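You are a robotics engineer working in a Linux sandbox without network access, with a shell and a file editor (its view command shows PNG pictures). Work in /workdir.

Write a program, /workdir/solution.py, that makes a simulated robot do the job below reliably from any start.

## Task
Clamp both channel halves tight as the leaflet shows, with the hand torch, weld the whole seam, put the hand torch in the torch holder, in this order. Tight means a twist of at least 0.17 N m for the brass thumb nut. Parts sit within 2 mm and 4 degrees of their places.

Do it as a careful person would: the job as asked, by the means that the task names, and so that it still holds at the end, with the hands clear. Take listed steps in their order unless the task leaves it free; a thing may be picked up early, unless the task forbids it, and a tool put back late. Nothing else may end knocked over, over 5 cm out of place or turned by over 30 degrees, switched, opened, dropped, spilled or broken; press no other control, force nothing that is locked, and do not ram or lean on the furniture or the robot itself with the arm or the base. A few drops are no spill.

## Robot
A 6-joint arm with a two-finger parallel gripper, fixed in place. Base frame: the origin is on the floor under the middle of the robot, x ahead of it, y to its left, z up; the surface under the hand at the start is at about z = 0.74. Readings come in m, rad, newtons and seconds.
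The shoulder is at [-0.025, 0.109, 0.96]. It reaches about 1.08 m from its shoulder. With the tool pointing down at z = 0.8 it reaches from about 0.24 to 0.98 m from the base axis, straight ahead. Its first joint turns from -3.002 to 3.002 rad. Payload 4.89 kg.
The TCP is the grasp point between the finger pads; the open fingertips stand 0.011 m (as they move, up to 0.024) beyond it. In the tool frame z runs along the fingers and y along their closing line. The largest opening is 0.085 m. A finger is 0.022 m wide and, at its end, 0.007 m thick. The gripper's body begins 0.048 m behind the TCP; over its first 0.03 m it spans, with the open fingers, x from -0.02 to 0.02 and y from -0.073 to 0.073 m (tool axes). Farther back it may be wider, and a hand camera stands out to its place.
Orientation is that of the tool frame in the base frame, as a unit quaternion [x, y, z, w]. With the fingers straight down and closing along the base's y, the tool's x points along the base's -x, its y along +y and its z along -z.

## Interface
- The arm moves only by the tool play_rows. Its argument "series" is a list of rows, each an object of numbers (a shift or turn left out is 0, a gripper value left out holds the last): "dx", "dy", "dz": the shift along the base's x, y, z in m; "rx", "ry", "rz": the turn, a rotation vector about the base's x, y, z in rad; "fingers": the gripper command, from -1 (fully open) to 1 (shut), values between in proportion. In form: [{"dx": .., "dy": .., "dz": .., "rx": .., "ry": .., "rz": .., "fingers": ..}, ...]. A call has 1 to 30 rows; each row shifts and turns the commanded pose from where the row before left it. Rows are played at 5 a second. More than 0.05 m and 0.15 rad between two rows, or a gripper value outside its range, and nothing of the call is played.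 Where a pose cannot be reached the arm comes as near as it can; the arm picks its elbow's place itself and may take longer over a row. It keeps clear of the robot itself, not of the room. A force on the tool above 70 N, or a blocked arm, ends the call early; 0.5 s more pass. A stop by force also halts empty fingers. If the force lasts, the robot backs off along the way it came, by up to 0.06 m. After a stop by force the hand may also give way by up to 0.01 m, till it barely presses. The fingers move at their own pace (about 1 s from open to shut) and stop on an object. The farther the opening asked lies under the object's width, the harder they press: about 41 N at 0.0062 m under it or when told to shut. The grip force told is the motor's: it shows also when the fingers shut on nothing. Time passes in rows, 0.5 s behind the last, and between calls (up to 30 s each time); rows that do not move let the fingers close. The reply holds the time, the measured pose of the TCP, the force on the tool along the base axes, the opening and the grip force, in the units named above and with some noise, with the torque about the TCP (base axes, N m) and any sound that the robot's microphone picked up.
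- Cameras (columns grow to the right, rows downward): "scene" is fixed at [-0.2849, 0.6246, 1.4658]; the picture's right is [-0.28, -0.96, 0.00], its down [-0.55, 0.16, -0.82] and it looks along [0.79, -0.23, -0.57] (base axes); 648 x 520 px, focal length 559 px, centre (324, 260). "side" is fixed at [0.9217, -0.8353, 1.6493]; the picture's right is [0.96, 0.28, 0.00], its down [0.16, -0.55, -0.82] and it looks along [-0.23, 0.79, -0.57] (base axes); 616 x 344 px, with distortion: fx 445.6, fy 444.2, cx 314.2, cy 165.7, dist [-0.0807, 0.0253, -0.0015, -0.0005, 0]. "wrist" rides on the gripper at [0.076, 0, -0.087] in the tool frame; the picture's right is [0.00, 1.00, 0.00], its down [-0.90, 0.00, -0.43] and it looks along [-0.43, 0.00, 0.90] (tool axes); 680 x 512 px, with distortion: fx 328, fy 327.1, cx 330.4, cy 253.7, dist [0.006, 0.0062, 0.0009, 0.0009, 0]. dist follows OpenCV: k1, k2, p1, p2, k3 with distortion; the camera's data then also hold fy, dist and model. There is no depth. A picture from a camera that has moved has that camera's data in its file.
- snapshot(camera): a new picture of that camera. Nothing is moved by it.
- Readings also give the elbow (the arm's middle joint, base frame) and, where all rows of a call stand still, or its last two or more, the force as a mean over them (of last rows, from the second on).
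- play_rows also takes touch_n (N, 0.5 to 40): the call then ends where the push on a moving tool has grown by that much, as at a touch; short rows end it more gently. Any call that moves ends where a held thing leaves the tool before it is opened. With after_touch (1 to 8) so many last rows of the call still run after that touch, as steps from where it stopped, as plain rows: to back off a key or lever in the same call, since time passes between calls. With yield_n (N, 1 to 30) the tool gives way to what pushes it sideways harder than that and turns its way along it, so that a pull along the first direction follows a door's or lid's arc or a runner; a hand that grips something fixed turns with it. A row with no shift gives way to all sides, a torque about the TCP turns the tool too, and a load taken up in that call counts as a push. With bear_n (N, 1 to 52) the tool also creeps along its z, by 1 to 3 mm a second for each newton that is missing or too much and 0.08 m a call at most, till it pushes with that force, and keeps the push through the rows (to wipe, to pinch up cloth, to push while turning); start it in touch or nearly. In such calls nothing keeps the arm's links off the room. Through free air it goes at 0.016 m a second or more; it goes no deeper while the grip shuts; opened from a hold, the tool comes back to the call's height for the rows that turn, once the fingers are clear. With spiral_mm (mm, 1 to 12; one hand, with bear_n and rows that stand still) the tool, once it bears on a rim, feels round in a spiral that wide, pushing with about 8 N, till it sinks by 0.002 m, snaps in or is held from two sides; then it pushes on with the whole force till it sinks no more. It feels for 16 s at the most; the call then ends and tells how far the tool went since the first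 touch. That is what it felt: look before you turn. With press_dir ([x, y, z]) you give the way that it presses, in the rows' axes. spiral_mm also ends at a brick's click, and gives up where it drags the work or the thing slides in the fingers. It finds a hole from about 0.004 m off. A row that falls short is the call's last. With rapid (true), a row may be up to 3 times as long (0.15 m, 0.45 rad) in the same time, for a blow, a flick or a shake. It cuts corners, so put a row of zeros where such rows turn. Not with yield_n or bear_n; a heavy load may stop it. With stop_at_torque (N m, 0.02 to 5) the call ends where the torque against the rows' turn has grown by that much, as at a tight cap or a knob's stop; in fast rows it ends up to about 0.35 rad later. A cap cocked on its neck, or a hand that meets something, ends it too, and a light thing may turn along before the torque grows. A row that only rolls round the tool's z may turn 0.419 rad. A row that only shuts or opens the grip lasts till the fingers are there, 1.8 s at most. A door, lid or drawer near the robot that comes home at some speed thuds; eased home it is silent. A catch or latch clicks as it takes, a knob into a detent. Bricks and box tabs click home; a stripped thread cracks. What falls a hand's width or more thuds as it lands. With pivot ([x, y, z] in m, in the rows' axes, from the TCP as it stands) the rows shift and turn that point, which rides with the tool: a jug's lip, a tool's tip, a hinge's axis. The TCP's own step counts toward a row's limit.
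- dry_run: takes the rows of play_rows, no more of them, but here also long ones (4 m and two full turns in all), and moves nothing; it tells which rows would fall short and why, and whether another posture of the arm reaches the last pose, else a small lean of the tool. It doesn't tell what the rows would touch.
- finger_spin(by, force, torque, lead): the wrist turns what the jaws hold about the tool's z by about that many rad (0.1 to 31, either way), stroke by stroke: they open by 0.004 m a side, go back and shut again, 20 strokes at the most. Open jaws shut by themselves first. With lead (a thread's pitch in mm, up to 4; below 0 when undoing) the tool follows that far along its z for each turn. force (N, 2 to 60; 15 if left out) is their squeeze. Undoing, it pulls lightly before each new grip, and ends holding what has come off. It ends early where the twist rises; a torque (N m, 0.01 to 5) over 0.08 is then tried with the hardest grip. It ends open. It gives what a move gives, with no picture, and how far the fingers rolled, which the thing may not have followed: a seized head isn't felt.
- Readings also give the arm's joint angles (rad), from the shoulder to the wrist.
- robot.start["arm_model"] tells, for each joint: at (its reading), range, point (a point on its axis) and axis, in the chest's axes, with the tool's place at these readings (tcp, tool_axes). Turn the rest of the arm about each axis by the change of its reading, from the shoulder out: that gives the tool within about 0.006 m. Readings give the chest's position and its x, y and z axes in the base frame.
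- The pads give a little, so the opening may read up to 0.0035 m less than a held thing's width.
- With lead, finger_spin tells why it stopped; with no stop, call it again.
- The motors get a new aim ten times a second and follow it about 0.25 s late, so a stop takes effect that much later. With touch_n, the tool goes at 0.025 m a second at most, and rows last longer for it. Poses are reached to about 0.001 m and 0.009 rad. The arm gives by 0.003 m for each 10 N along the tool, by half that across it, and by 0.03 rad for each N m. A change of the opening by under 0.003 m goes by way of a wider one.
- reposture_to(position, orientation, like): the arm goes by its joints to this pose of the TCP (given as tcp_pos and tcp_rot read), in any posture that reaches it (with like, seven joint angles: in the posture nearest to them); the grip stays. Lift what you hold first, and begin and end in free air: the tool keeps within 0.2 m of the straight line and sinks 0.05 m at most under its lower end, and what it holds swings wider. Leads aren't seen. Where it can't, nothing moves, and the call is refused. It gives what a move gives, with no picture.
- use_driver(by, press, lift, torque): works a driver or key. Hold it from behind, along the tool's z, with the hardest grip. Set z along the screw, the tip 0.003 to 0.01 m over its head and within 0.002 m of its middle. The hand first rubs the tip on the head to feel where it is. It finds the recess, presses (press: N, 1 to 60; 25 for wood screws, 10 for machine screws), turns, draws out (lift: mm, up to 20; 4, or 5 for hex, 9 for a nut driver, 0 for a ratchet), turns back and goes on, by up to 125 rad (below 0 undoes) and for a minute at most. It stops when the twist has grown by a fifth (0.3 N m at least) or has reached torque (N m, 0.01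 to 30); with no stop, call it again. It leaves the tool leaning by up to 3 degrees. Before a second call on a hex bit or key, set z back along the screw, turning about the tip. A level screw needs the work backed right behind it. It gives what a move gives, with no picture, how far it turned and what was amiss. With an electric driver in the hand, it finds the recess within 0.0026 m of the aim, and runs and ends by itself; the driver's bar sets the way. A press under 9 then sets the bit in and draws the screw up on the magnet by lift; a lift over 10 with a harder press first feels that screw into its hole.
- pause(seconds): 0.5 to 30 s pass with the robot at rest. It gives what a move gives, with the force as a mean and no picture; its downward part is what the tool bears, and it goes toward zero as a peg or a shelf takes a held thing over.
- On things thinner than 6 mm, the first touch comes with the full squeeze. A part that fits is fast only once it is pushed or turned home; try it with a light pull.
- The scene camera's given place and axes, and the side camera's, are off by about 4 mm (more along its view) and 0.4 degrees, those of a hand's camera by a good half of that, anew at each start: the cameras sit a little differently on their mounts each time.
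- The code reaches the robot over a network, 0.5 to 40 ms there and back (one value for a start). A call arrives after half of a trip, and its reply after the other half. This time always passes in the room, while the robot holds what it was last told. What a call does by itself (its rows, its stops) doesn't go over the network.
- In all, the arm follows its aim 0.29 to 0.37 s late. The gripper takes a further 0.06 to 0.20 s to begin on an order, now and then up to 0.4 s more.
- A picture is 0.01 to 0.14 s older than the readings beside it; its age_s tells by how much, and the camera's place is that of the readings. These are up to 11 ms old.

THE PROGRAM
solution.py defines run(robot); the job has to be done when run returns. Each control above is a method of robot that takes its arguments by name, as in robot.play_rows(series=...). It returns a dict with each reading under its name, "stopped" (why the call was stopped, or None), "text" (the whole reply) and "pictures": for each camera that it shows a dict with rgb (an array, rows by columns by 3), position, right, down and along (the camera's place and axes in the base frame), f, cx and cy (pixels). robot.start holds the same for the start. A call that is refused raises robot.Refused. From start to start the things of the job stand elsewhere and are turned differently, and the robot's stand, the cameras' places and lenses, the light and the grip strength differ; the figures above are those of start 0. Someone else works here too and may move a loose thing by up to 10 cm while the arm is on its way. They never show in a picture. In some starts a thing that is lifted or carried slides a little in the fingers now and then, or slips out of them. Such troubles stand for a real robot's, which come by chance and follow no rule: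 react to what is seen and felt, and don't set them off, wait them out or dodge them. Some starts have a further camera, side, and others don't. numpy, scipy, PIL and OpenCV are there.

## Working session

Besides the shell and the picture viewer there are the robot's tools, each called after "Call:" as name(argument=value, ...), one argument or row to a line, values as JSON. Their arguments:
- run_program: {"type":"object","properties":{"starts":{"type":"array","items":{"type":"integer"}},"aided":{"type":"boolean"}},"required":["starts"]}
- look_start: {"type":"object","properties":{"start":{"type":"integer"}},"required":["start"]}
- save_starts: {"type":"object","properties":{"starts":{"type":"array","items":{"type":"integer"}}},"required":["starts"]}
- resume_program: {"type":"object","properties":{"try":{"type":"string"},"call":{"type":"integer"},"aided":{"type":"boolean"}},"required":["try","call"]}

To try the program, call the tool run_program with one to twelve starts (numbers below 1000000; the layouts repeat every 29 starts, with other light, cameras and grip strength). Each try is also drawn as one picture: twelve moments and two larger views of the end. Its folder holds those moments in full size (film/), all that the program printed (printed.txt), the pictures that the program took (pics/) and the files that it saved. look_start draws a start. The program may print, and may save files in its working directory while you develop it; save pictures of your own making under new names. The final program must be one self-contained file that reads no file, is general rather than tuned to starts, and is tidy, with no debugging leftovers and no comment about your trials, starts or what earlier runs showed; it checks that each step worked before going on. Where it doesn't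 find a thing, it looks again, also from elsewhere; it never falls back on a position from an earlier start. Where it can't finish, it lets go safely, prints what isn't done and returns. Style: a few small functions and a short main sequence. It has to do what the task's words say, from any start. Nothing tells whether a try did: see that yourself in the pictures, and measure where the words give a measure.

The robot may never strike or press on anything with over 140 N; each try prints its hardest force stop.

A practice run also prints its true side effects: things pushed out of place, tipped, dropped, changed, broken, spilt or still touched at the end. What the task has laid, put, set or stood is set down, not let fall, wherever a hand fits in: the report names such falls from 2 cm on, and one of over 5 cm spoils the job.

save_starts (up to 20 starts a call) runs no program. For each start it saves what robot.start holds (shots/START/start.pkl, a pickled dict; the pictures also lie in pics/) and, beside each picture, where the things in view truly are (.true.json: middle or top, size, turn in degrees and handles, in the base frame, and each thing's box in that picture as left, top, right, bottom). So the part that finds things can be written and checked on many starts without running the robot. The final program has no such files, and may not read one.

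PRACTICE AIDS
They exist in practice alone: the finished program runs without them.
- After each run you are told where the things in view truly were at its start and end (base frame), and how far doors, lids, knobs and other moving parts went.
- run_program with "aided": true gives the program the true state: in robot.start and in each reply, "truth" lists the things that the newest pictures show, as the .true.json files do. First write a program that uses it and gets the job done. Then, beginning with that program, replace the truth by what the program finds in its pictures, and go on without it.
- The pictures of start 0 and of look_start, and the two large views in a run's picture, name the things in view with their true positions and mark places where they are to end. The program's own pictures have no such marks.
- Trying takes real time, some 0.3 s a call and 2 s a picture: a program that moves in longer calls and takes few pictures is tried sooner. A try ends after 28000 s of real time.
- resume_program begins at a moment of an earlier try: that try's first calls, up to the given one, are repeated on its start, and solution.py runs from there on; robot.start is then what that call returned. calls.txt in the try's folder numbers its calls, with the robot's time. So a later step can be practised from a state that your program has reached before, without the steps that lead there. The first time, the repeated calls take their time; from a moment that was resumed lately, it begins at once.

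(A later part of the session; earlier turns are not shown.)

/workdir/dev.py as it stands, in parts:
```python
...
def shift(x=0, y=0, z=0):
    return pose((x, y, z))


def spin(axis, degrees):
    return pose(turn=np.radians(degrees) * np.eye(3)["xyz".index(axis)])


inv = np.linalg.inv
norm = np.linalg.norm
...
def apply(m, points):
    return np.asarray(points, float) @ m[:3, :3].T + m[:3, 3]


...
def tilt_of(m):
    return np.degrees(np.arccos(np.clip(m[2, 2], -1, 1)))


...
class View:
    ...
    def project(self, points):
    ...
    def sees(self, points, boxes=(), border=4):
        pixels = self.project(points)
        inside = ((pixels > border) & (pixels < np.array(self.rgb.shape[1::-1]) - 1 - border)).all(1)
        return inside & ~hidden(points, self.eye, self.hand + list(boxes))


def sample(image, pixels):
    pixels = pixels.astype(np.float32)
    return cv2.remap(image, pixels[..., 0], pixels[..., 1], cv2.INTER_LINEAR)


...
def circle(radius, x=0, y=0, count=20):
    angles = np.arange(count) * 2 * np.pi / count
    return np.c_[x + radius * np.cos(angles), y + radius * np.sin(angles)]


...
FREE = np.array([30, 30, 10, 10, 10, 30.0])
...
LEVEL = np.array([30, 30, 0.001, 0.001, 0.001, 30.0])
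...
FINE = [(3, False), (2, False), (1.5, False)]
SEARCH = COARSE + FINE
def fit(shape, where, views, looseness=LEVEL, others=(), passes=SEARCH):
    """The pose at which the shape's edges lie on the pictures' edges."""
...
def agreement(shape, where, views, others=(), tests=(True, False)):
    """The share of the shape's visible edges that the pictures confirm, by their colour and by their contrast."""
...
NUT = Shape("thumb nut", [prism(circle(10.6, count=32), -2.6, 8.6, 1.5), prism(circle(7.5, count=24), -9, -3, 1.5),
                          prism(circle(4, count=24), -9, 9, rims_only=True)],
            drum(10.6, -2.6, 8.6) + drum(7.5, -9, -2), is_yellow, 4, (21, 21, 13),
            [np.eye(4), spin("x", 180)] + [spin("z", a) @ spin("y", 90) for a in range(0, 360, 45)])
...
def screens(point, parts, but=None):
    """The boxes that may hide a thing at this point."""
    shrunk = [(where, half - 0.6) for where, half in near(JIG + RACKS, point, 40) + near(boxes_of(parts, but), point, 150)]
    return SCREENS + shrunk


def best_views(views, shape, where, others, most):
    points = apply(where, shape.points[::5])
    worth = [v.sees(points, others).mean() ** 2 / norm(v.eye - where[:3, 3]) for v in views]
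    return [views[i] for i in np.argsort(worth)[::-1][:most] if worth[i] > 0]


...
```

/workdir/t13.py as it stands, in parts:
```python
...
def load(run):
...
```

```bash
cd /workdir && cat src/i_nuts.py src/j_weld.py src/k_main.py src/x_dev.py; cat lg.sh t13.py show.py; python3 lay.py 2>/dev/null | head -60
```

```text
# ---------------------------------------------------------------- the nuts

PITCH = 1.25
STROKE = 280


def over_nut(arm, nut):
    """The hand's pose round a nut on its stud, wound back for a stroke."""
    return hand_pose(nut.at + (0, 0, tip_reach(22) - 2.5), arm.easy_yaw(nut.at) + STROKE / 2)


def roll(arm, degrees, pace, opening, **options):
    """Set the fingers, then roll the hand about its own axis; clockwise from above is positive."""
    count = int(abs(degrees) / pace) + 1
    return arm.follow([arm.aim @ spin("z", degrees * i / count) for i in range(count + 1)], 0, opening, **options)


def twist(arm, nut, degrees, pace, opening, torque):
    """Turn a nut clockwise. Returns by how many degrees, and whether the twist rose to the torque."""
    before = yaw_and_lean(arm.pose)[0]
    stopped = roll(arm, degrees, pace, opening, stop_at_torque=torque)
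    turned = (before - yaw_and_lean(arm.pose)[0] + 20) % 360 - 20
    LOG("stroke", turned, arm.opening, arm.force, arm.pose[:3, 3], stopped)
    if abs(arm.opening - 21.5) > 3:
        raise Trouble("the nut is not between the fingers")
    arm.held, nut.where = None, shift(*nut.at[:2], max(nut.at[2] - PITCH * turned / 360, NUT_SEAT))
    return turned, "torque" in (stopped or "")


def wind_back(arm, nut, degrees):
    roll(arm, -degrees, 23.5, 31)
    arm.move(over_nut(arm, nut))


def spin_down(arm, nut, degrees):
    """Turn a free-running nut by this much, stroke by stroke."""
    count = int(np.ceil(degrees / STROKE))
    for _ in range(count):
        wind_back(arm, nut, twist(arm, nut, degrees / count, 23.5, 19, 0.15)[0])


def nut_gap(arm, parts, nut):
    """See how far a nut on its stud is above its seat."""
    views, others = [arm.look()], screens(nut.at, parts, nut)
    upright = np.array([0.1, 0.1, 10, 0.001, 0.001, 0.001])
    tried = [fit(NUT, shift(*nut.at[:2], NUT_SEAT + z), views, upright, others, FINE) for z in range(0, 11, 2)]
    score, where = max(((agreement(NUT, w, views, others), w) for w in tried), key=lambda t: t[0])
    LOG("nut gap", where[:3, 3], score, nut.at, arm.pose[:3, 3])
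    if score < 0.4:
        raise Trouble("the nut is not on its stud")
    nut.where = shift(*nut.at[:2], where[2, 3])
    return where[2, 3] - NUT_SEAT


def start_nut(arm, parts, place):
    """Fetch a nut, feel it on to its stud and give it the first turns."""
    fetch(arm, parts, NUT, None)
    nut = arm.held
    wound = arm.easy_yaw(place.where[:3, 3]) + STROKE / 2
    goal = place.where @ spin("z", wound - yaw_and_lean(nut.grasp.hold)[0])
    for spiral in (3, 5):
        carry(arm, parts, shift(z=place.rim + 7) @ goal)
        if tilt_of(DOWN @ nut.grip) > 10:
            raise Trouble("the nut has turned in the fingers")
        caught = feel_in(arm, goal, place.rim, spiral)
        LOG("guided", difference(arm.pose @ nut.grip, goal), arm.force)
        check_held(arm)
        if caught and abs(height_over(arm, goal) - place.rim + 1) < 3:
            break
        arm.move(shift(z=8) @ arm.aim, 5)
    else:
        raise Trouble("the nut does not find its stud")
    nut.where = shift(z=place.rim - 0.5) @ place.where
    arm.move(hand_pose(arm.pose[:3, 3] - (0, 0, 1), wound))
    spin_down(arm, nut, 3 * STROKE)
    if not 1.5 < nut_gap(arm, parts, nut) < place.rim - 1.3:
        raise Trouble("the nut has not caught its thread")
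    nut.place = place


def reach_for_nut(arm, parts, nut):
    """Bring the open fingers round a nut on its stud."""
    tool = over_nut(arm, nut)
    if norm(arm.pose[:2, 3] - tool[:2, 3]) > 3 or arm.pose[2, 3] > tool[2, 3] + 3:
        travel(arm, tool @ shift(z=-20), obstacles(parts), 31, rest=1)
        if arm.move(tool, 5, touch_n=10):
            raise Trouble("the fingers met something by the nut")


def run_down(arm, parts, nut):
    """Turn a nut down till it nearly touches the bar; any farther and it would lever the bar's other end up."""
    reach_for_nut(arm, parts, nut)
    for _ in range(3):
        spin_down(arm, nut, 360 * (nut.at[2] - NUT_SEAT - 0.6) / PITCH)
        if nut_gap(arm, parts, nut) < 1.2:
            return
    nut.place, nut.is_stuck = None, True
    raise Trouble("the nut does not run down")


def tighten(arm, parts, nut):
    """Turn a nut with the hardest grip till it has twice taken a twist well over the task's 0.17 N m.

    The pads slip round the knurl at about 0.009 N m for each newton of grip, so a weak grip asks less.
    """
    reach_for_nut(arm, parts, nut)
    met = 0
    for _ in range(6):
        arm.fingers(0)
        torque, turned = float(np.clip(0.008 * arm.reply["grasp_force"], 0.19, 0.24)), 0
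        while met < 2 and turned < 190:
            degrees, rose = twist(arm, nut, 235 - turned, 8, None, torque)
            met, turned = met + rose, turned + max(degrees, 5)
        wind_back(arm, nut, turned)
        if met == 2:
            if nut_gap(arm, parts, nut) > 1.5:
                raise Trouble("the nut binds above its seat")
            return
    raise Trouble("the nut does not come tight")


# ---------------------------------------------------------------- welding

TORCH_HOME = shift(345, -70.5, 15)
LABEL = Shape("label", [prism(oblong(14, 18.2), 147.9, 148, 1.5, shift(y=6.3))], [box(-18, 18, -19.5, 30.5, 88, 148)],
              is_yellow, steepest=0.7)
TORCH = Shape("torch", [LABEL.edges], LABEL.solids + [box(-6, 6, -6, 6, 0, 88), box(-15, 15, 30, 165, 110, 143)], None)
TORCH_GRASP = Grasp(hand_pose((0, 21, 116), 90, (0.35, 0, 0)) @ shift(z=-tip_reach(36)), 36, 0)
TORCH_MARKS = [(0, 6.3, 148), (8.1, 6.3, 148), (0, -3.6, 23.5)]
SEAM_END, SEAM_TOP, TORCH_CRUISE = 85, PLATE_TOP + SHEET, 122


def patch_near(shown, pixel, least, most):
    """The middle and the spread across of the map's strongest patch of this size near a pixel."""
    _, labels, stats, centres = cv2.connectedComponentsWithStats((shown > 0).astype(np.uint8))
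    gaps = norm(centres - pixel, axis=1)
    worth = np.bincount(labels.ravel(), shown.ravel()) / (gaps + 20) ** 2
    worth *= (stats[:, 4] > least) & (stats[:, 4] < most) & (gaps < 80)
    if not worth.any():
        return np.full(3, np.nan)
    patch = cv2.moments(shown * (labels == worth.argmax()))
    return np.array([patch["m10"], patch["m01"], np.sqrt(patch["mu20"] * patch["m00"])]) / patch["m00"]


def marks_due(view, where):
    """Where a pose of the torch puts the middle of its label, the label's spread and the ring on its nozzle."""
    label, beside, ring = view.project(apply(where, TORCH_MARKS))
    return np.r_[label, norm(beside - label), ring]


def marks_seen(view, where):
    rgb, due = cv2.blur(view.rgb * view.gain, (3, 3)), marks_due(view, where)
    copper = np.maximum(rgb[..., 0] - rgb[..., 1] - np.maximum(rgb[..., 1] - rgb[..., 2], 18), 0)
    label = cv2.morphologyEx((is_yellow(rgb) > 0.5).astype(np.float32), cv2.MORPH_CLOSE, np.ones((7, 7)))
    return np.r_[patch_near(label, due[:2], 500, 20000), patch_near(copper, due[3:], 20, 500)[:2]]


def locate_torch(view, where, offsets):
    """The held torch's pose near a guess. The offsets tell how its marks showed when it was gripped."""
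    seen, pads = marks_seen(view, where) - offsets, shift(*TORCH_GRASP.hold[:3, 3])
    if np.isnan(seen[0]):
        raise Trouble("the torch is not in sight")

    def slid(x):
        return where @ pads @ nudged(np.eye(4), x) @ inv(pads)

    return slid(solve(lambda x: np.nan_to_num(seen - marks_due(view, slid(x))) * (1, 1, 2, 1, 1),
                      np.array([1, 1.5, 2, 4, 0.7, 0.01]), 100))


def see_torch_home(view):
    where = fit(LABEL, TORCH_HOME, [view])
    LOG("torch home", difference(where, TORCH_HOME), agreement(LABEL, where, [view]))
    if agreement(LABEL, where, [view]) < 0.5 or norm(difference(where, TORCH_HOME)[:2]) > 6:
        raise Trouble("the torch does not sit in its holder")
    return where


def take_torch(arm, parts):
    view = look_from(arm, TORCH_HOME @ TORCH_GRASP.hold @ shift(z=-HOVER), obstacles(parts), 60)
    torch = Part(TORCH, see_torch_home(view))
    grip(arm, torch, TORCH_GRASP, 42)
    view, where = arm.look(), arm.pose @ torch.grip
    torch.offsets = np.nan_to_num(marks_seen(view, where) - marks_due(view, where))
    LOG("offsets", torch.offsets)


def hold_torch_at(arm, where):
    """Take the torch to a pose, and make up for how it has shifted in the fingers. Returns the last view."""
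    torch = arm.held
    for _ in range(3):
        if arm.move(where @ inv(torch.grip), 20, rest=2):
            raise Trouble(f"the torch was stopped: {arm.reply['stopped']}")
        check_held(arm)
        view = arm.look()
        found = locate_torch(view, arm.pose @ torch.grip, torch.offsets)
        miss = difference(found, arm.pose @ torch.grip)
        LOG("torch in hand", miss)
        torch.grip = inv(arm.pose) @ found
        if norm(miss[:3]) < 4:
            break
    return view


def carry_torch(arm, where):
    """Take the torch up, across above its holder's height and down to a pose."""
    now = arm.pose @ arm.held.grip
    hold_torch_at(arm, shift(*now[:2, 3], TORCH_CRUISE))
    arm.move(shift(*where[:2, 3], TORCH_CRUISE) @ inv(arm.held.grip), 25)
    hold_torch_at(arm, where)


def weld_pass(arm, first, last):
    """Touch down on the seam, draw the nozzle along it at 3 cm a second and lift it off."""
    to_tool = inv(arm.held.grip)
    arm.align(shift(first, 0, SEAM_TOP + 5) @ to_tool)
    touched = arm.move(shift(z=-10) @ arm.aim, 1, touch_n=2)
    depth = (arm.pose @ arm.held.grip)[2, 3]
    LOG("touch", (arm.pose @ arm.held.grip)[:3, 3], arm.force)
    if touched and abs(depth - SEAM_TOP) < 4:
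        path = [shift(x, 0, depth) @ to_tool for x in np.linspace(first, last, int((first - last) / 6.2) + 2)]
        arm.follow(path[:1] + path, bear_n=5, press_dir=[0, 0, -1])
    LOG("pass", (arm.pose @ arm.held.grip)[:3, 3], arm.force)
    arm.move(shift(z=20) @ arm.aim, 8)


def bare_spots(view):
    """The places along the seam that show no straw-coloured bead."""
    along = np.arange(2.5 - SEAM_END, SEAM_END - 2, 1.5)
    points = np.array([[(x, y, SEAM_TOP + 0.5) for y in np.arange(-3.5, 3.6, 0.5)] for x in along])
    red, _, blue = chroma(sample(view.rgb * view.gain, view.project(points)))
    return along[(red - blue > 0.07).sum(1) < 6]


def weld(arm, parts):
    """Weld the seam, and go over whatever the camera still sees bare."""
    if not arm.held:
        take_torch(arm, parts)
    above, bare = shift(z=SEAM_TOP + 20), np.array([-SEAM_END, SEAM_END])
    carry_torch(arm, above)
    for _ in range(4):
        weld_pass(arm, min(bare.max() + 5, SEAM_END - 1.5), max(bare.min() - 5, -SEAM_END - 1))
        bare = bare_spots(hold_torch_at(arm, above))
        LOG("bare", bare)
        if not len(bare):
            return
    raise Unfit("the seam is not welded throughout")


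def return_torch(arm, parts):
    carry_torch(arm, shift(z=TORCH_CRUISE - TORCH_HOME[2, 3]) @ TORCH_HOME)
    arm.move(shift(z=12) @ TORCH_HOME @ inv(arm.held.grip), 5, touch_n=6)
    if not arm.reply["stopped"]:
        arm.move(shift(z=-17) @ arm.aim, 2, touch_n=5)
    LOG("torch down", difference(arm.pose @ arm.held.grip, TORCH_HOME), arm.force)
    if height_over(arm, TORCH_HOME) > 4:
        raise Trouble("the torch does not go into its holder")
    release(arm, 60)
    see_torch_home(arm.look())


# ---------------------------------------------------------------- the job

def part_in(parts, place):
    return next((part for part in parts if part.place is place), None)


def screw_on(arm, parts, place):
    """Start a nut on its stud, unless a mishap has left one there, and run it down."""
    for nut in parts:
        if nut.shape is NUT and norm(nut.at - place.where[:3, 3] - (0, 0, 4)) < 6 and not nut.is_stuck:
            if norm(nut.at[:2] - place.where[:2, 3]) < 2 and tilt_of(nut.where) < 10:
                nut.place, nut.where = place, shift(*place.where[:2, 3], nut.at[2])
    if not part_in(parts, place):
        start_nut(arm, parts, place)
    run_down(arm, parts, part_in(parts, place))


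def clamp(arm, parts, first, second):
    """Tighten a bar's two nuts in turn; the last round shows that both hold."""
    for place in (second, first, second):
        tighten(arm, parts, part_in(parts, place))


def free_hand(arm, parts):
    """After a mishap: draw back, and set down whatever the fingers still hold."""
    if arm.held and not is_held(arm):
        if arm.held in parts:
            parts.remove(arm.held)
        arm.held = None
    if not arm.held:
        arm.fingers(min(arm.opening + 9, 85))
        arm.move(arm.aim @ shift(z=-45), 10)
    elif arm.held.shape is not TORCH:
        arm.move(shift(z=25) @ arm.aim, 5)
        arm.held.where = arm.pose @ arm.held.grip
        set_down(arm, parts, *free_pose(arm, arm.held, arm.held.grasp, obstacles(parts, arm.held)))


def persist(arm, parts, step, *places):
    """Do a step; after a mishap free the hand, see where everything is and try again."""
    for tries_left in range(11, -1, -1):
        try:
            return step(arm, parts, *places)
        except Trouble as trouble:
            LOG("TROUBLE", trouble)
            if not tries_left or isinstance(trouble, Unfit):
                raise
        spot = arm.pose[:3, 3]
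        with contextlib.suppress(Trouble):
            free_hand(arm, parts)
        if not arm.held:
            survey(arm, parts, around=spot)


def let_go(arm, parts):
    """Leave things safe when the job cannot be finished."""
    with contextlib.suppress(Trouble, arm.robot.Refused):
        if arm.held and arm.held.shape is TORCH:
            return_torch(arm, parts)
        free_hand(arm, parts)
    with contextlib.suppress(Trouble, arm.robot.Refused):
        if arm.held:
            arm.move(shift(z=-arm.aim[2, 3]) @ arm.aim, 5, touch_n=5)
            release(arm, min(arm.opening + 9, 85))


def steps():
    """The job's steps in their order: a name, a function and the places that it concerns."""
    for place in PLACES[:7]:
        yield f"seat a {place.shape.name}", install, place
    for first, second in (PLACES[7:9], PLACES[9:]):
        yield "screw on a thumb nut", screw_on, first
        yield "screw on a thumb nut", screw_on, second
        yield "tighten a pair of thumb nuts", clamp, first, second
    yield "weld the seam", weld
    yield "put the torch in its holder", return_torch


def run(robot):
    robot = Spy(robot)  # DEV
    arm, parts, left = Arm(robot), [], list(steps())
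    try:
        if RESUME: arm, parts, left = resume(robot, left)  # DEV
        else: survey(arm, parts, find_jig(arm))  # DEV
        while left:
            checkpoint(arm, parts, left)  # DEV
            persist(arm, parts, *left[0][1:])
            left.pop(0)
        arm.move(shift(z=60) @ arm.aim)
    except (Trouble, robot.Refused) as trouble:
        let_go(arm, parts)
        print(f"Stopped: {trouble}. Not done: {'; '.join(step[0] for step in left)}.")
    finally: dump(arm)  # DEV


import pickle,os,time
np.set_printoptions(precision=2,suppress=True,linewidth=200)
TIMES=[]; VIEWS=[]; TAG=['']; CALLS=[0]; FULL=[]
def LOG(*a):
    s=' '.join(f'{x:.2f}' if isinstance(x,(float,np.floating)) else str(x) for x in a)
    FULL.append(f'[{CALLS[0]}] '+s)
    if s.startswith('TROUBLE'): print(FULL[-1][:150])
class Spy:
    def __init__(s,r): s._r=r; s.start=r.start; s.Refused=r.Refused
    def __getattr__(s,n):
        f=getattr(s._r,n)
        def g(**k):
            t0=time.time(); r=f(**k); CALLS[0]+=1; TIMES.append((CALLS[0],n,round(time.time()-t0,2),r.get('clock')))
            if n!='snapshot':
                extra=[l for l in r['text'].split('\n') if not l.startswith(('joints allow','clock','tcp_','contact_force','moment','gripper_w','grasp_f','joint an','elbow','chest','mean force'))]
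                o={a:b for a,b in k.items() if a!='series'}
                if ('bear_n' in o) or (r['stopped'] and 'stop_at_torque' not in o) or extra: LOG('  >',n,o,'t',r.get('clock'),'F',r['contact_force'],'M',r['moment'],'w',r['gripper_width'],'|',' / '.join(extra)[:420])
            return r
        return g
def _look(self):
    rep=self.robot.snapshot(camera="wrist"); pic=rep["pictures"]["wrist"]
    d={k:v for k,v in pic.items() if k!='rgb'}; d['png']=cv2.imencode('.png',pic['rgb'])[1]
    VIEWS.append(dict(pic=d,tool=self.frame@self.pose,opening=self.opening,truth=rep.get('truth'),tag=(CALLS[0],TAG[0])))
    v=View(pic,self.frame@self.pose,self.lens,self.opening).place(self.frame,self.mount); v.gain=v.gain*self.tint; return v
Arm.look=_look
STATES={}; T0=time.time()
RESUME=None
def resume(robot,left):
    arm,parts=restore(robot,*RESUME); n=pickle.load(open(f'/workdir/runs/{RESUME[0]}/states.pkl','rb'))[RESUME[1]]['left']
    return arm,parts,left[-n:]
def checkpoint(arm,parts,left):
    name=left if isinstance(left,str) else left[0][0]; TAG[0]=name
    STATES[CALLS[0]]=dict(left=len(left),torch=(arm.held.grip,arm.held.offsets) if arm.held and arm.held.shape is TORCH else None,arm={k:v for k,v in arm.__dict__.items() if k not in('robot','reply','held')},parts=[(p.shape.name,dict({k:v for k,v in p.__dict__.items() if k not in('shape','views','grasp')},views=[],place=PLACES.index(p.place) if p.place else None,gi=GRASPS[p.shape].index(p.grasp) if getattr(p,'grasp',None) else None)) for p in parts],held=parts.index(arm.held) if arm.held in parts else None)
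    LOG('== checkpoint',name,'cpu',time.process_time(),'wall',time.time()-T0,'sim',arm.reply.get('clock'))
def restore(robot,run,call):
    st=pickle.load(open(f'/workdir/runs/{run}/states.pkl','rb'))[call]; CALLS[0]=call
    arm=Arm.__new__(Arm); arm.tint=1; arm.__dict__.update(st['arm']); arm.robot=robot; arm.reply=robot.start
    parts=[]
    for n,dd in st['parts']:
        p=Part([k for k in KINDS if k.name==n][0],dd['where']); p.__dict__.update(dd); parts.append(p)
        if dd.get('place') is not None: p.place=PLACES[dd['place']]
        if dd.get('gi') is not None: p.grasp=GRASPS[p.shape][dd['gi']]
    arm.held=None if st['held'] is None else parts[st['held']]
    if st.get('torch') is not None: arm.held=Part(TORCH,TORCH_HOME); arm.held.grip,arm.held.offsets=st['torch']; arm.held.grasp=TORCH_GRASP
    return arm,parts
def dump(arm):
    pickle.dump(dict(log=VIEWS,frame=arm.frame,mount=arm.mount,lens=arm.lens),open('log.pkl','wb'))
    pickle.dump(TIMES,open('times.pkl','wb')); pickle.dump(STATES,open('states.pkl','wb')); open('full.txt','w').write('\n'.join(FULL)+'\n')
# sh lg.sh run from to [pattern-to-drop]
grep -v "align\|still there\|stroke\|stop_at_torque\|nut gap\|torch in hand${4:+\|$4}" runs/$1*/full.txt | sed 's/; the commanded pose.*//; s/the tool went since the first touch/went/; s/stopped in row/row/; s/it sank and bears again, or is held from two sides/sank/; s/the force on the tool changed by as much as was asked/touch/; s/play_rows //; s/  */ /g' | cut -c1-200 | awk -F'[][]' -v a=${2:-0} -v b=${3:-9999} '$2>=a && $2<=b'
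from dev import *
from lay import layout
import pickle,glob
np.set_printoptions(precision=3,suppress=True,linewidth=200)
def load(run):
    d=pickle.load(open(glob.glob(f'runs/{run}*')[0]+'/log.pkl','rb')); V={}
    for i,L in enumerate(d['log']):
        p=dict(L['pic']); p['rgb']=cv2.imdecode(p['png'],1) if 'png' in p else p['rgb']
        v=View(p,L['tool'],d.get('lens',LENS),L['opening']).place(d['frame'],d['mount']); v.truth=L.get('truth'); v.frame=d['frame']; V[L['tag'][0] if isinstance(L.get('tag'),tuple) else i]=v
    vs=list(V.values())
    if 'lens' not in d and len(vs)>5 and int(run[:3]) in (5,6,7,16,19):
        fr,mo=calibrate(vs[:6],d['frame'],np.zeros(6),SEARCH+FINE[-1:]); tint=white_balance(vs[:6])
        for v in vs: v.place(fr,mo); v.frame=fr; v.mount=mo; v.gain=v.gain*tint
    elif 'lens' in d:
        for v in vs: v.mount=d['mount']
        if len(vs)>5 and min(V)<5:
            tint=white_balance(vs[:6])
            for v in vs: v.gain=v.gain*tint
    return V
if __name__=='__main__':
  for run in ('005_start13','005_start2','006_start1','006_start20','006_start23','006_start24','006_start25','006_start9','007_start14','016_start39'):
    try: V=list(load(run).values())[:14]
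    except Exception as e: print(run,e); continue
    F,o=layout(int(run.split('start')[1])%29); halves=[m for sh,m,t in o if sh is HALF]
    g=np.array([(x,y,0) for x in range(-75,76,5) for y in range(-20,21,4)],float)
    res=[]
    for pts in (np.vstack([g*(1.6,.5,1)+(0,j*58,15) for j in(1,-1)]),np.vstack([apply(m,g*(1,.6,1)+(0,0,-13)) for m in halves])):
        c=np.vstack([sample(v.rgb*v.gain,v.project(pts)[None])[0][v.sees(pts)] for v in V]); r,gr,b=chroma(c)
        res+=['b-r',np.percentile(b-r,(5,50,95)),'g',np.percentile(c[:,1],(5,50,95)).round(),'st',round(float(is_steel(c).mean()),2)]
    print(run,*res)
import sys,glob,pickle,cv2,numpy as np
run=glob.glob(f'runs/{sys.argv[1]}*')[0]; d=pickle.load(open(run+'/log.pkl','rb')); want=[int(a) for a in sys.argv[3:]]
ims=[]
for L in d['log']:
    if L['tag'][0] in want:
        im=cv2.imdecode(L['pic']['png'],1)[:,:,::-1].copy(); cv2.putText(im,str(L['tag']),(4,20),0,0.7,(0,255,255),2); ims.append(im)
cols=int(sys.argv[2])
while len(ims)%cols: ims.append(0*ims[0])
M=np.vstack([np.hstack(ims[i:i+cols]) for i in range(0,len(ims),cols)]); k=min(1,1400/M.shape[1])
cv2.imwrite('v/a.png',cv2.resize(M,None,fx=k,fy=k,interpolation=cv2.INTER_AREA))
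print([L['tag'][0] for L in d['log']])
0 R-200,-665 B-327,29,6y-10 B-280,116,18y0 N-100,-98,9 N67,-153,9 N-4,-4,14 N316,-155,9 S154,-153,11y32 S431,84,11y-4 H-275,-267,16y69 H-288,-85,16y-23
1 R-200,-665 B-216,-291,6y48 B-280,64,18y0 N-87,-1,16T15 N99,-130,9 N166,-142,9 N282,-158,9 S225,115,15y0 S476,47,11y-76 H-289,-9,16y-5 H32,-248,16y-9
2 R-150,-665 B5,-157,6y-2 B-280,116,18y0 N400,-87,9 N167,-13,11T90 N-62,-1,16T15 N163,54,11T90 S217,-176,11y-47 S291,-15,11y-82 H-328,-191,16y7 H-238,-17,16y3
3 R-150,-665 B-402,-70,6y-17 B-280,116,18y0 N209,-120,9 N347,-120,9 N231,67,21 N409,-39,9 S202,-231,11y62 S33,220,11y49 H-281,-209,16y5 H74,-228,16y3
4 R-200,-715 B-280,64,18y0 B-280,116,18y0 N36,-155,9 N94,-148,9 N291,-130,9 N367,-129,9 S185,-119,11y10 S44,202,11y56 H-105,-223,16y-82 H-322,-80,16y11
5 R-50,-765 B-192,-259,6y23 B-280,116,18y0 N361,-125,9 N298,-87,9 N165,-35,9 N-39,-1,16T15 S126,-151,11y-49 S406,120,11y69 H-300,-102,16y0 H-281,-10,16y-1
6 R-100,-665 B-281,54,18y1 B-280,116,18y0 N202,-170,9 N-67,108,11T90 N301,-96,9 N158,53,9 S89,-130,11y32 S462,-16,11y-50 H-146,-221,16y-41 H-288,-59,16y26
7 R-100,-715 B-279,64,18y0 B-280,116,18y0 N152,-125,9 N218,-179,9 N217,37,21 N407,-16,9 S66,-183,11y49 S-34,225,11y77 H-297,-17,16y13 H-164,-116,16y-2
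8 R-0,-815 B-315,17,6y-2 B-280,116,18y0 N240,-73,21 N223,-18,21 N215,74,21 N40,224,9 S153,-15,11y81 S225,115,15y0 H112,-242,16y3 H-256,-132,16y-3
9 R-100,-665 B-272,-66,6y1 B-280,64,18y0 N-9,-9,16T90 N122,-98,9 N221,-49,21 N216,13,21 S362,-175,11y-74 S437,-20,11y42 H-262,-202,16y59 H-260,-2,16y-2
10 R-100,-715 B-330,-4,6y5 B-280,116,18y0 N71,-125,9 N267,-118,9 N35,-107,9 N153,-36,9 S338,-165,11y-49 S439,-76,11y58 H-235,-278,16y-37 H-206,-141,16y-12
11 R-100,-765 B-298,-1,6y-1 B-280,116,18y0 N166,-77,11T90 N296,-144,9 N200,-43,21 N288,50,9 S212,-178,11y-75 S225,115,15y0 H-279,-175,16y77 H-93,-200,16y80
12 R-250,-665 B-286,23,6y5 B-280,116,18y0 N-38,-150,9 N-21,-99,9 N299,-91,11T90 N418,-12,9 S54,-171,11y84 S-60,227,11y80 H-93,-280,16y7 H-294,-141,16y-29
13 R-150,-665 B-280,64,18y0 B-281,117,18y3 N176,-183,9 N100,-168,9 N339,-123,9 N299,-2,12T161 S159,-94,11y70 S350,132,11y14 H-78,-201,16y48 H-321,-16,16y-19
14 R-100,-665 B-281,64,18y0 B-280,116,18y0 N-107,-138,9 N91,-156,9 N197,-179,9 N433,21,9 S35,-118,11y-3 S377,-177,11y-67 H-233,-151,16y-66 H-263,-14,16y0
15 R-50,-665 B-280,64,18y0 B-280,116,18y0 N243,5,21 N198,74,21 N390,-108,9 N413,11,9 S251,-173,11y-50 S151,-13,11y-87 H-114,-244,16y74 H-245,-59,16y-14
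16 R-151,-715 B-281,64,18y0 B-280,116,18y0 N21,-112,9 N-6,12,16T90 N251,-172,9 N228,6,21 S52,202,11y54 S464,6,11y-6 H-190,-151,16y11 H-298,-14,16y-9
17 R150,-665 B-345,-39,6y-3 B-343,34,6y-10 N258,-153,9 N105,-112,9 N162,37,11T90 N213,41,21 S169,-155,11y51 S-19,228,11y-22 H-183,-283,16y-1 H-309,-139,16y-20
18 R-100,-765 B-344,76,18y0 B-332,129,18y0 N147,-175,9 N-10,-161,9 N297,-100,11T90 N162,48,9 S58,-120,11y2 S443,45,11y-1 H-220,-241,16y-19 H-314,-54,16y-34
19 R-100,-765 B-280,64,18y0 B-280,116,18y0 N-81,-147,9 N338,-144,9 N436,-26,9 N53,196,9 S141,-193,11y-44 S265,-135,11y25 H-250,-248,16y80 H-319,-26,16y5
20 R-100,-665 B-280,64,18y0 B-313,122,18y-8 N259,-167,9 N282,-133,9T180 N229,-7,21 N9,11,14 S199,-163,11y71 S168,-12,11y87 H71,-162,16y-12 H-338,-64,16y-62
21 R-100,-715 B-172,-197,6y-17 B-280,116,18y0 N20,-164,9 N28,-1,16T14 N243,-45,21 N206,33,21 S207,-176,11y38 S466,-56,11y13 H-369,-151,16y-73 H-290,-10,16y-4
22 R-50,-765 B-370,68,16y7T5 B-280,116,18y0 N100,-140,9 N199,-122,9 N65,-97,9 N163,-24,9 S461,-32,11y-83 S128,250,11y-59 H-164,-250,16y-75 H-290,-93,16y2
23 R-100,-715 B-318,-31,6y-1 B-280,116,18y0 N158,-77,9 N223,-42,21 N298,-112,12T162 N291,6,9 S20,197,11y-27 S452,-6,11y75 H-223,-185,16y78 H-10,-242,16y-6
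24 R-151,-715 B-153,-59,6y-90 B-280,116,18y0 N89,-136,9 N28,0,16T14 N333,-128,9 N49,196,9 S8,-167,11y-18 S280,-175,11y-55 H-303,-235,16y-90 H-281,-21,16y-20
25 R-150,-665 B-279,64,18y0 B-280,116,18y0 N-99,-143,9 N25,-114,9 N168,-76,11T90 N50,105,11T90 S267,-177,11y36 S291,-103,11y-88 H-223,-209,16y83 H-277,-30,16y-8
26 R-150,-765 B-280,64,18y0 B-280,116,18y0 N96,-172,9 N279,-155,9 N227,-116,11T90 N437,-35,9 S225,65,15y0 S-27,224,11y-59 H-224,-159,16y-66 H-296,-13,16y7
27 R-100,-665 B-281,64,18y0 B-280,116,18y0 N247,-76,21 N213,45,21 N297,-3,11T90 N390,35,9 S134,-192,11y0 S224,115,15y0 H-187,-194,16y58 H-316,-11,16y5
28 R-200,-665 B-280,64,18y0 B-280,116,18y0 N34,-171,9 N66,-127,9 N392,-110,9 N228,60,21 S-47,212,11y0 S225,115,15y0 H-352,-74,16y-26 H-100,-230,16y-30
```

```bash
cd /workdir && ls runs; grep -n "thumb nut" runs/022*/full.txt | grep -v checkpoint | cut -c1-200 | head -60; cat fake.py | head -80
```

```text
003_start4
004_start4
005_start13
005_start2
006_start1
006_start20
006_start23
006_start24
006_start25
006_start9
007_start14
008_start14
009_start14
010_start14
011_start14
012_start14
013_start14
014_start14
015_start14
016_start39
017_start39
018_start39
019_start43
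020_start43
021_start43
022_start42
9:[29] discover thumb nut 0 0.74 [299.13  -1.02   9.  ] -0.00 0.00
10:[29] discover thumb nut 0 0.85 [ 339.29 -122.55    9.  ] -0.00 0.00
11:[29] discover thumb nut 0 0.83 [ 176.21 -182.37    9.  ] 0.00 0.00
12:[29] discover thumb nut 0 0.75 [ 100.17 -168.09    9.  ] -0.00 0.00
84:[129] still there thumb nut [ 0.95 -0.8   0.    0.   -0.    0.  ] 0.70
127:[187] inspect thumb nut [  99.89 -167.91    9.83] 1.33 0.72
128:[189] inspect thumb nut [  99.9  -167.91    9.8 ] 1.60 0.68
129:[191] still there thumb nut [-0.27  0.14 -0.    0.   -0.   -0.  ] 0.78
133:[195] TROUBLE the thumb nut is not in the fingers
134:[203] still there thumb nut [ 1.01  1.27  0.    0.   -0.    0.  ] 0.75
135:[203] still there thumb nut [ 0.68  0.04 -0.    0.    0.    0.  ] 0.87
136:[203] still there thumb nut [ 0.12 -0.27  0.    0.   -0.    0.  ] 0.84
137:[203] discover thumb nut 0 0.84 [ 185.27 -141.4     9.  ] 0.00 0.00
138:[205] inspect thumb nut [ 185.19 -141.47    9.  ] 0.00 0.83
139:[207] still there thumb nut [-0.13  0.38 -0.   -0.   -0.   -0.  ] 0.77
157:[241] inspect thumb nut [ 176.06 -182.41    9.  ] 0.00 0.83
158:[243] still there thumb nut [ 0.15  0.12 -0.    0.   -0.    0.  ] 0.75
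195:[310] inspect thumb nut [299.16  -0.88   9.  ] 0.00 0.68
196:[312] inspect thumb nut [298.65  -1.02   9.  ] 0.00 0.65
197:[312] restage thumb nut [298.65  -1.02   9.  ] 0.00 lean [  0. -27.   0.] 0 22 38 to [ 240. -210.    9.] 0.00
198:[314] still there thumb nut [ 1.84 -0.14  0.    0.   -0.    0.  ] 0.57
205:[326] inspect thumb nut [ 241.79 -209.85    8.6 ] 180.00 0.78
206:[328] inspect thumb nut [ 241.4  -209.93    9.39] 176.68 0.74
207:[328] restage thumb nut [ 241.4  -209.93    9.39] 176.68 lean [-0.37 41.71  0.  ] 19 22 38 to [ 240.   -210.     11.08] 96.00
208:[330] still there thumb nut [0.21 0.35 0.   0.   0.   0.  ] 0.72
217:[344] inspect thumb nut [ 240.39 -210.21   10.24] 90.00 0.78
218:[346] inspect thumb nut [ 240.26 -210.18   10.24] 90.00 0.78
219:[346] restage thumb nut [ 240.26 -210.18   10.24] 90.00 lean [-0.15 45.    0.  ] 9 22 38 to [ 240. -210.    9.] 0.00
220:[348] still there thumb nut [-1.03  0.32  0.    0.    0.    0.54] 0.72
228:[361] inspect thumb nut [ 241.3 -209.8    9. ] 0.00 0.85
229:[363] still there thumb nut [-0.2  0.6 -0.  -0.  -0.   0. ] 0.75
249:[401] inspect thumb nut [ 339.48 -122.27    9.  ] 0.00 0.82
250:[401] restage thumb nut [ 339.48 -122.27    9.  ] 0.00 lean [26.08 -6.99  0.  ] 0 22 38 to [ 320. -240.    9.] 0.00
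251:[403] still there thumb nut [-0.47 -0.15  0.   -0.    0.    0.  ] 0.77
258:[415] inspect thumb nut [ 320.79 -239.23    9.  ] 0.00 0.82
259:[417] still there thumb nut [-0.1   0.26 -0.    0.    0.   -0.  ] 0.76
"""Kinematic dry run of the whole plan on the true layouts (no pictures, no physics)."""
import dev as D; from dev import *; from lay import layout; from truthlib import *; import time,sys
np.set_printoptions(precision=0,suppress=True,linewidth=200)
class Fake:
    class Refused(Exception): pass
    def __init__(s,st): s.start=st; s.r=dict(st); s.t=0; s.w=85; s.force_w=None
    def play_rows(s,series,**k):
        p=np.array(s.r['tcp_pos']); R=Rotation.from_quat(s.r['tcp_rot']); stop=None
        for row in series:
            d=np.array([row[a] for a in('dx','dy','dz')]); r=np.array([row[a] for a in('rx','ry','rz')])
            assert norm(d)<=0.05 and (norm(r)<=0.15 or (norm(r)<0.419 and norm(d)<1e-4)),(d,r)
            p=p+d; R=Rotation.from_rotvec(r)*R; s.t+=0.2
            if 'fingers' in row: s.w=(1-row['fingers'])*42.5; s.t+=0.6
            if k.get('stop_at_torque',0)>0.17: stop='torque'
        s.t+=0.55
        s.r=dict(s.r,tcp_pos=p,tcp_rot=R.as_quat(),gripper_width=s.w/1000,stopped=stop,grasp_force=30); return s.r
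def sim(s,edit=None,upto=None):
    r=Fake(start(s)); arm=Arm(r); F,o=layout(s); arm.frame=F; out=[]
    parts=[Part(sh,m@shift(z=4*(sh is STOP))@spin('y',t if sh is NUT else 0)) for sh,m,t in o]
    if edit: edit(parts)
    def log(*a):
        if a[0] in('restage','TROUBLE','NOTE'): out.append(' '.join(f'{x:.0f}' if isinstance(x,float) else str(x) for x in a))
    D.LOG=log
    Arm.look=lambda self:None; D.still_there=lambda *a:True; D.is_held=lambda a:True; D.survey=lambda *a:None
    Arm.opening=property(lambda a:max(a.robot.w,a.held.grasp.width if a.held else 21.5 if a.robot.w<20 else 0))
    def inspect(arm,parts,part):
        yaws=np.arange(0,360,30)
        for slant in (38,20):
            tool=viewpoint(arm,apply(part.where,part.shape.points[::9]),obstacles(parts),slant,165,yaws); look_from(arm,tool,obstacles(parts))
            if tilt_of(part.where)<.1: return
            yaws=yaws[abs(wrap(yaws-yaw_and_lean(tool)[0]))>70]
    D.inspect=inspect
    D.carry=lambda arm,parts,where:travel(arm,where@inv(arm.held.grip),obstacles(parts,arm.held),rest=2)
    def feel(arm,goal,rim,sp): arm.move(shift(z=6.5*(arm.held.shape is NUT))@goal@inv(arm.held.grip)); return 'x'
    D.feel_in=D.lay_against_stop=feel
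    def seated(arm,parts,part,goal): part.where=goal
    D.check_seated=seated; D.nut_gap=lambda a,p,n:n.at[2]-NUT_SEAT
    D.see_torch_home=lambda v:TORCH_HOME; D.locate_torch=lambda v,w,o:w; D.marks_seen=D.marks_due=lambda v,w:np.zeros(5)
    def wp(arm,*a):
        for x in (85,-85):
            if arm.links(shift(x,0,18)@inv(arm.held.grip)) is None: log('NOTE','seam out of reach')
    D.weld_pass=wp
    D.bare_spots=lambda v:[]
    t0=time.process_time()
    for st in list(steps())[:upto]:
        try: st[1](arm,parts,*st[2:])
        except Trouble as e: out.append(f'FAIL {st[0]}: {e}'); break
        if st[1] is weld:
            for z in (0,107):
                if arm.links(shift(z=z)@TORCH_HOME@TORCH_GRASP.hold) is None: log('NOTE','torch out of reach',z)
    return f'{s} cpu {time.process_time()-t0:.0f} sim {r.t:.0f} '+''.join('\n    '+x.replace('restage ','') for x in out)
if __name__=='__main__':
    from multiprocessing import Pool
    for x in Pool(2).imap(sim,[int(a) for a in sys.argv[1:]] or range(29)): print(x,flush=True)
```

```bash
cd /workdir && cat truthlib.py | head -40; cat lay.py | head -30; cat > t27.py <<'EOF'
from t13 import *
V=load('022')
ims=[]
for c,p in ((310,(299,-1,10)),(312,(299,-1,10)),(314,(299,-1,10)),(326,(241.6,-210,9)),(328,(241.6,-210,9)),(330,(241.6,-210,9)),(187,(100,-168,9)),(189,(100,-168,9)),(191,(100,-168,9)),(361,(241.3,-210,9)),(401,(339.5,-122,9)),(241,(176,-182,9))):
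    v=V[c]; u=v.project(np.array([p],float))[0]
    im=cv2.getRectSubPix(v.rgb.astype(np.uint8),(80,80),tuple(map(float,u))); im=cv2.resize(im,None,fx=4,fy=4,interpolation=cv2.INTER_CUBIC)[:,:,::-1].copy()
    cv2.putText(im,str(c),(4,20),0,0.7,(0,255,255),2); ims.append(im)
cv2.imwrite('v/a.png',np.vstack([np.hstack(ims[i:i+3]) for i in range(0,12,3)]))
print(V[310].truth)
EOF
python3 t27.py | cut -c1-1500
```

```text
import json,pickle,glob,numpy as np
def truth(s):
    T={}
    for f in glob.glob(f'/workdir/shots/{s}/pics/*.true.json'):
        for t in json.load(open(f))['things']:
            T[(t['name'],tuple(t.get('centre',t.get('top'))))]=t
    return [T[k] for k in sorted(T)]
def start(s): return pickle.load(open(f'/workdir/shots/{s}/start.pkl','rb'))
import dev as D; from dev import *; from truthlib import *
key={'copper':COPPER,'blue':BAR,'steel':HALF,'side':STOP,'brass':NUT}
def layout(s):
    T=truth(s); j=[t for t in T if t['name']=='seam jig'][0]; tor=[t for t in T if t['name']=='hand torch'][0]
    F=pose((1e3*j['centre'][0],1e3*j['centre'][1],740))@spin('z',j['yaw'])
    if apply(inv(F),1e3*np.array(tor['centre']))[0]<0: F=F@spin('z',180)
    out=[]
    for t in T:
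        sh=key.get(t['name'].split()[0])
        if sh: out.append((sh,inv(F)@pose(1e3*np.array(t['centre']))@spin('z',t['yaw']),t['tilt']))
    return F,out
if __name__=='__main__':
    for s in range(29):
        F,o=layout(s); r=apply(inv(F),(0,0,0))
        print(s,f"R{r[0]:.0f},{r[1]:.0f}",' '.join(f"{sh.name.split()[-1][0].upper()}{m[0,3]:.0f},{m[1,3]:.0f},{m[2,3]:.0f}"+(f"y{wrap(heading(m),180):.0f}" if sh is not NUT else '')+(f"T{t}" if t else '') for sh,m,t in o if sh is not COPPER))
[{'name': 'copper backing bar', 'centre': [0.665, -0.15, 0.75], 'size': [0.2, 0.02, 0.01], 'yaw': -90.0, 'tilt': 0, 'foot_top_z': [0.745, 0.755]}, {'name': 'side stop', 'centre': [0.727, -0.15, 0.758], 'size': [0.06, 0.014, 0.023], 'yaw': -90.0, 'tilt': 0, 'foot_top_z': [0.747, 0.77]}, {'name': 'steel channel half', 'centre': [0.693, -0.15, 0.771], 'size': [0.17, 0.055, 0.032], 'yaw': -90.0, 'tilt': 0, 'foot_top_z': [0.755, 0.787]}, {'name': 'blue hold-down bar', 'centre': [0.689, -0.151, 0.764], 'size': [0.24, 0.022, 0.012], 'yaw': 90.0, 'tilt': 0, 'foot_top_z': [0.758, 0.77]}, {'name': 'side stop', 'centre': [0.602, -0.15, 0.759], 'size': [0.06, 0.014, 0.023], 'yaw': 90.0, 'tilt': 0, 'foot_top_z': [0.747, 0.77]}, {'name': 'steel channel half', 'centre': [0.637, -0.15, 0.771], 'size': [0.17, 0.055, 0.032], 'yaw': 90.0, 'tilt': 0, 'foot_top_z': [0.755, 0.787]}, {'name': 'blue hold-down bar', 'centre': [0.64, -0.149, 0.764], 'size': [0.24, 0.022, 0.012], 'yaw': 90.0, 'tilt': 0, 'foot_top_z': [0.758, 0.77]}, {'name': 'brass thumb nut', 'centre': [0.542, -0.489, 0.749], 'size': [0.022, 0.022, 0.018], 'yaw': -51.0, 'tilt': 0, 'foot_top_z': [0.74, 0.758]}, {'name': 'brass thumb nut', 'centre': [0.689, -0.045, 0.779], 'size': [0.022, 0.022, 0.018], 'yaw': 66.0, 'tilt': 0, 'foot_top_z': [0.77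, 0.788]}, {'name': 'brass thumb nut', 'centre': [0.663, -0.449, 0.752], 'size': [0.022, 0.022, 0.018], 'yaw': 14.0, 'tilt': 161, 'foot_top_z': [0.739, 0.765]}, {'name': 'brass thumb nut', 'cent
```

View /workdir/v/a.png

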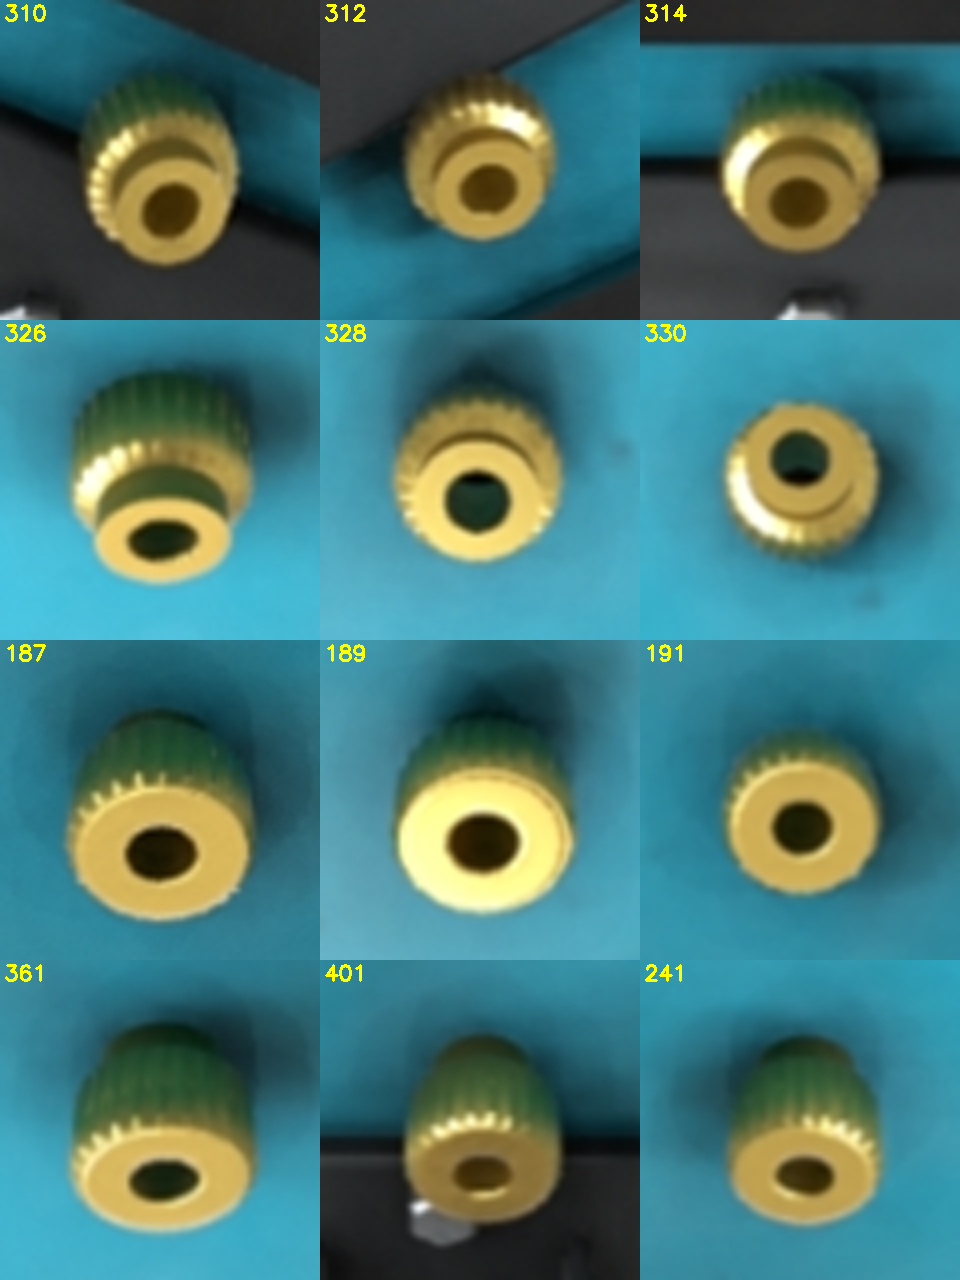

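```bash
cd /workdir && cat > t28.py <<'EOF'
from t13 import *
import sys
FACE=np.vstack([np.c_[circle(r,count=24),np.full(24,8.8)] for r in (5.5,7,8,9)])
def even(v,w):
    p=apply(w,FACE); s=v.sees(p)
    if s.mean()<.5: return np.nan
    b=sample(v.rgb,v.project(p)[None])[0][s].sum(1)+1
    return (abs(np.log(b/np.median(b)))<0.1).mean()
for run in sys.argv[1:]:
    V=load(run); R={}
    for c,v in V.items():
        for t in v.truth or []:
            if 'nut' in t['name']:
                p=apply(inv(v.frame),1e3*np.array(t['centre']))
                d=norm(v.eye-p)
                if d<300 and v.sees(p[None]+(0,0,12)).all() and (t['tilt']<20 or t['tilt']>150):
                    w=fit(NUT,shift(*p),[v],LEVEL,(),SEARCH[1:])
                    k=('inv' if t['tilt']>90 else 'up', 'hand' if d<130 else 'near' if d<200 else 'far')
                    R.setdefault(k,[]).append((round(float(even(v,w)),2),c))
    for k in sorted(R): print(run,k,len(R[k]),sorted([x for x in R[k] if x[0]==x[0]],reverse=k[0]=='inv')[:14])
EOF
python3 t28.py 022 021 005_start13 006_start20 006_start23
```

```text
022 ('inv', 'far') 3 [(0.71, 310), (0.41, 312), (0.05, 67)]
022 ('inv', 'near') 2 [(0.74, 314), (0.33, 320)]
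022 ('up', 'far') 33 [(0.34, 361), (0.36, 355), (0.52, 178), (0.59, 83), (0.78, 363), (0.84, 80), (0.85, 346), (0.86, 76), (0.86, 401), (0.88, 49), (0.89, 141), (0.9, 191), (0.9, 498), (0.9, 498)]
022 ('up', 'near') 47 [(0.28, 213), (0.29, 369), (0.38, 461), (0.4, 436), (0.42, 250), (0.42, 423), (0.43, 276), (0.44, 482), (0.45, 308), (0.52, 287), (0.53, 355), (0.56, 452), (0.67, 241), (0.68, 263)]
021 ('up', 'far') 24 [(0.43, 155), (0.52, 13), (0.7, 168), (0.82, 181), (0.84, 7), (0.85, 194), (0.88, 76), (0.89, 40), (0.89, 198), (0.89, 398), (0.9, 121), (0.91, 108), (0.92, 63), (0.92, 389)]
021 ('up', 'hand') 12 [(0.31, 168), (0.32, 204), (0.72, 219), (0.72, 354), (0.74, 232), (0.76, 243), (0.77, 267), (0.78, 375), (0.83, 306), (0.83, 367), (0.84, 343), (0.93, 330)]
021 ('up', 'near') 26 [(0.33, 279), (0.36, 317), (0.64, 354), (0.68, 375), (0.71, 343), (0.72, 330), (0.74, 194), (0.75, 259), (0.77, 181), (0.77, 306), (0.79, 293), (0.81, 147), (0.81, 367), (0.85, 157)]
005_start13 ('inv', 'far') 1 [(0.74, 'stop')]Traceback (most recent call last):
  File "/workdir/t28.py", line 20, in <module>
    for k in sorted(R): print(run,k,len(R[k]),sorted([x for x in R[k] if x[0]==x[0]],reverse=k[0]=='inv')[:14])
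                                              ~~~~~~^^^^^^^^^^^^^^^^^^^^^^^^^^^^^^^^^^^^^^^^^^^^^^^^^^^^^
TypeError: '<' not supported between instances of 'str' and 'int'
```

```bash
cd /workdir && cat > t29.py <<'EOF'
from t13 import *
V=load('022')
sv=[v for c,v in V.items() if c<30]
def tr(name,p,calls):
    for n in range(len(calls)+1):
        views=sv+[V[c] for c in calls[:n]]
        spot=shift(*p); others=screens(spot[:3,3],[]); vs=best_views(views,NUT,spot,others,4)
        out=[]
        for rest in (np.eye(4),spin('x',180)):
            r=[]
            w=fit(NUT,spot@rest,vs,LEVEL,others,SEARCH[1:]); r.append((agreement(NUT,w,vs,others),w))
            w=fit(NUT,w,vs,FREE,others,SEARCH[2:]+FINE[1:]); r.append((agreement(NUT,w,vs,others),w))
            for ax in 'xy':
                for a in (18,-18):
                    w=fit(NUT,shift(z=3)@spot@spin(ax,a)@rest,vs,FREE,others,SEARCH[1:]); r.append((agreement(NUT,w,vs,others),w))
            out.append(' '.join(f'{s:.2f}/{tilt_of(w):.0f}/{w[2,3]:.0f}' for s,w in r))
        print(name,n,' | '.join(out))
tr('inv',(299,-1,9),(310,312))
tr('up',(100,-168,9),(187,189))
tr('up',(339.4,-122.4,9),(401,))
tr('up',(176,-182,9),(241,))
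EOF
python3 t29.py
```

```text
inv 0 0.74/0/9 0.76/13/8 0.76/12/8 0.76/14/10 0.75/12/8 0.73/19/11 | 0.58/180/9 0.72/165/13 0.70/160/16 0.76/163/13 0.67/166/15 0.79/158/12
inv 1 0.68/0/9 0.68/5/9 0.70/12/8 0.73/11/10 0.67/8/9 0.71/11/10 | 0.51/180/9 0.70/164/13 0.65/162/15 0.63/170/12 0.63/171/14 0.76/158/12
inv 2 0.65/0/9 0.65/3/10 0.67/12/9 0.64/2/10 0.60/10/12 0.66/7/9 | 0.47/180/9 0.52/177/13 0.59/157/15 0.58/166/13 0.57/164/14 0.73/159/12
up 0 0.75/0/9 0.78/1/10 0.78/2/10 0.78/1/10 0.78/1/10 0.79/1/10 | 0.40/180/9 0.62/174/16 0.54/164/16 0.60/160/16 0.59/174/15 0.62/172/15
up 1 0.71/0/9 0.78/1/10 0.78/1/10 0.78/1/10 0.78/1/10 0.77/1/10 | 0.35/180/9 0.54/172/14 0.53/163/15 0.55/171/15 0.56/176/16 0.54/171/15
up 2 0.67/0/9 0.74/1/10 0.74/2/10 0.75/1/10 0.74/1/10 0.75/2/10 | 0.28/180/9 0.43/169/13 0.44/163/14 0.52/167/15 0.53/176/16 0.51/165/15
up 0 0.85/0/9 0.84/3/9 0.84/2/9 0.84/3/9 0.83/3/9 0.84/2/9 | 0.50/180/9 0.62/174/15 0.60/161/14 0.61/166/14 0.63/172/14 0.61/162/14
up 1 0.82/0/9 0.84/3/9 0.84/3/9 0.84/3/9 0.84/3/9 0.84/2/9 | 0.41/180/9 0.60/173/15 0.56/158/14 0.61/176/16 0.60/168/15 0.56/163/15
up 0 0.83/0/9 0.82/2/9 0.82/2/9 0.82/1/9 0.81/2/9 0.82/2/9 | 0.46/180/9 0.63/165/13 0.64/164/14 0.62/175/14 0.61/163/13 0.58/162/13
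up 1 0.83/0/9 0.84/2/9 0.84/1/9 0.84/2/9 0.84/2/9 0.84/1/9 | 0.45/180/9 0.61/166/12 0.62/168/14 0.60/167/15 0.58/149/13 0.59/170/14
```

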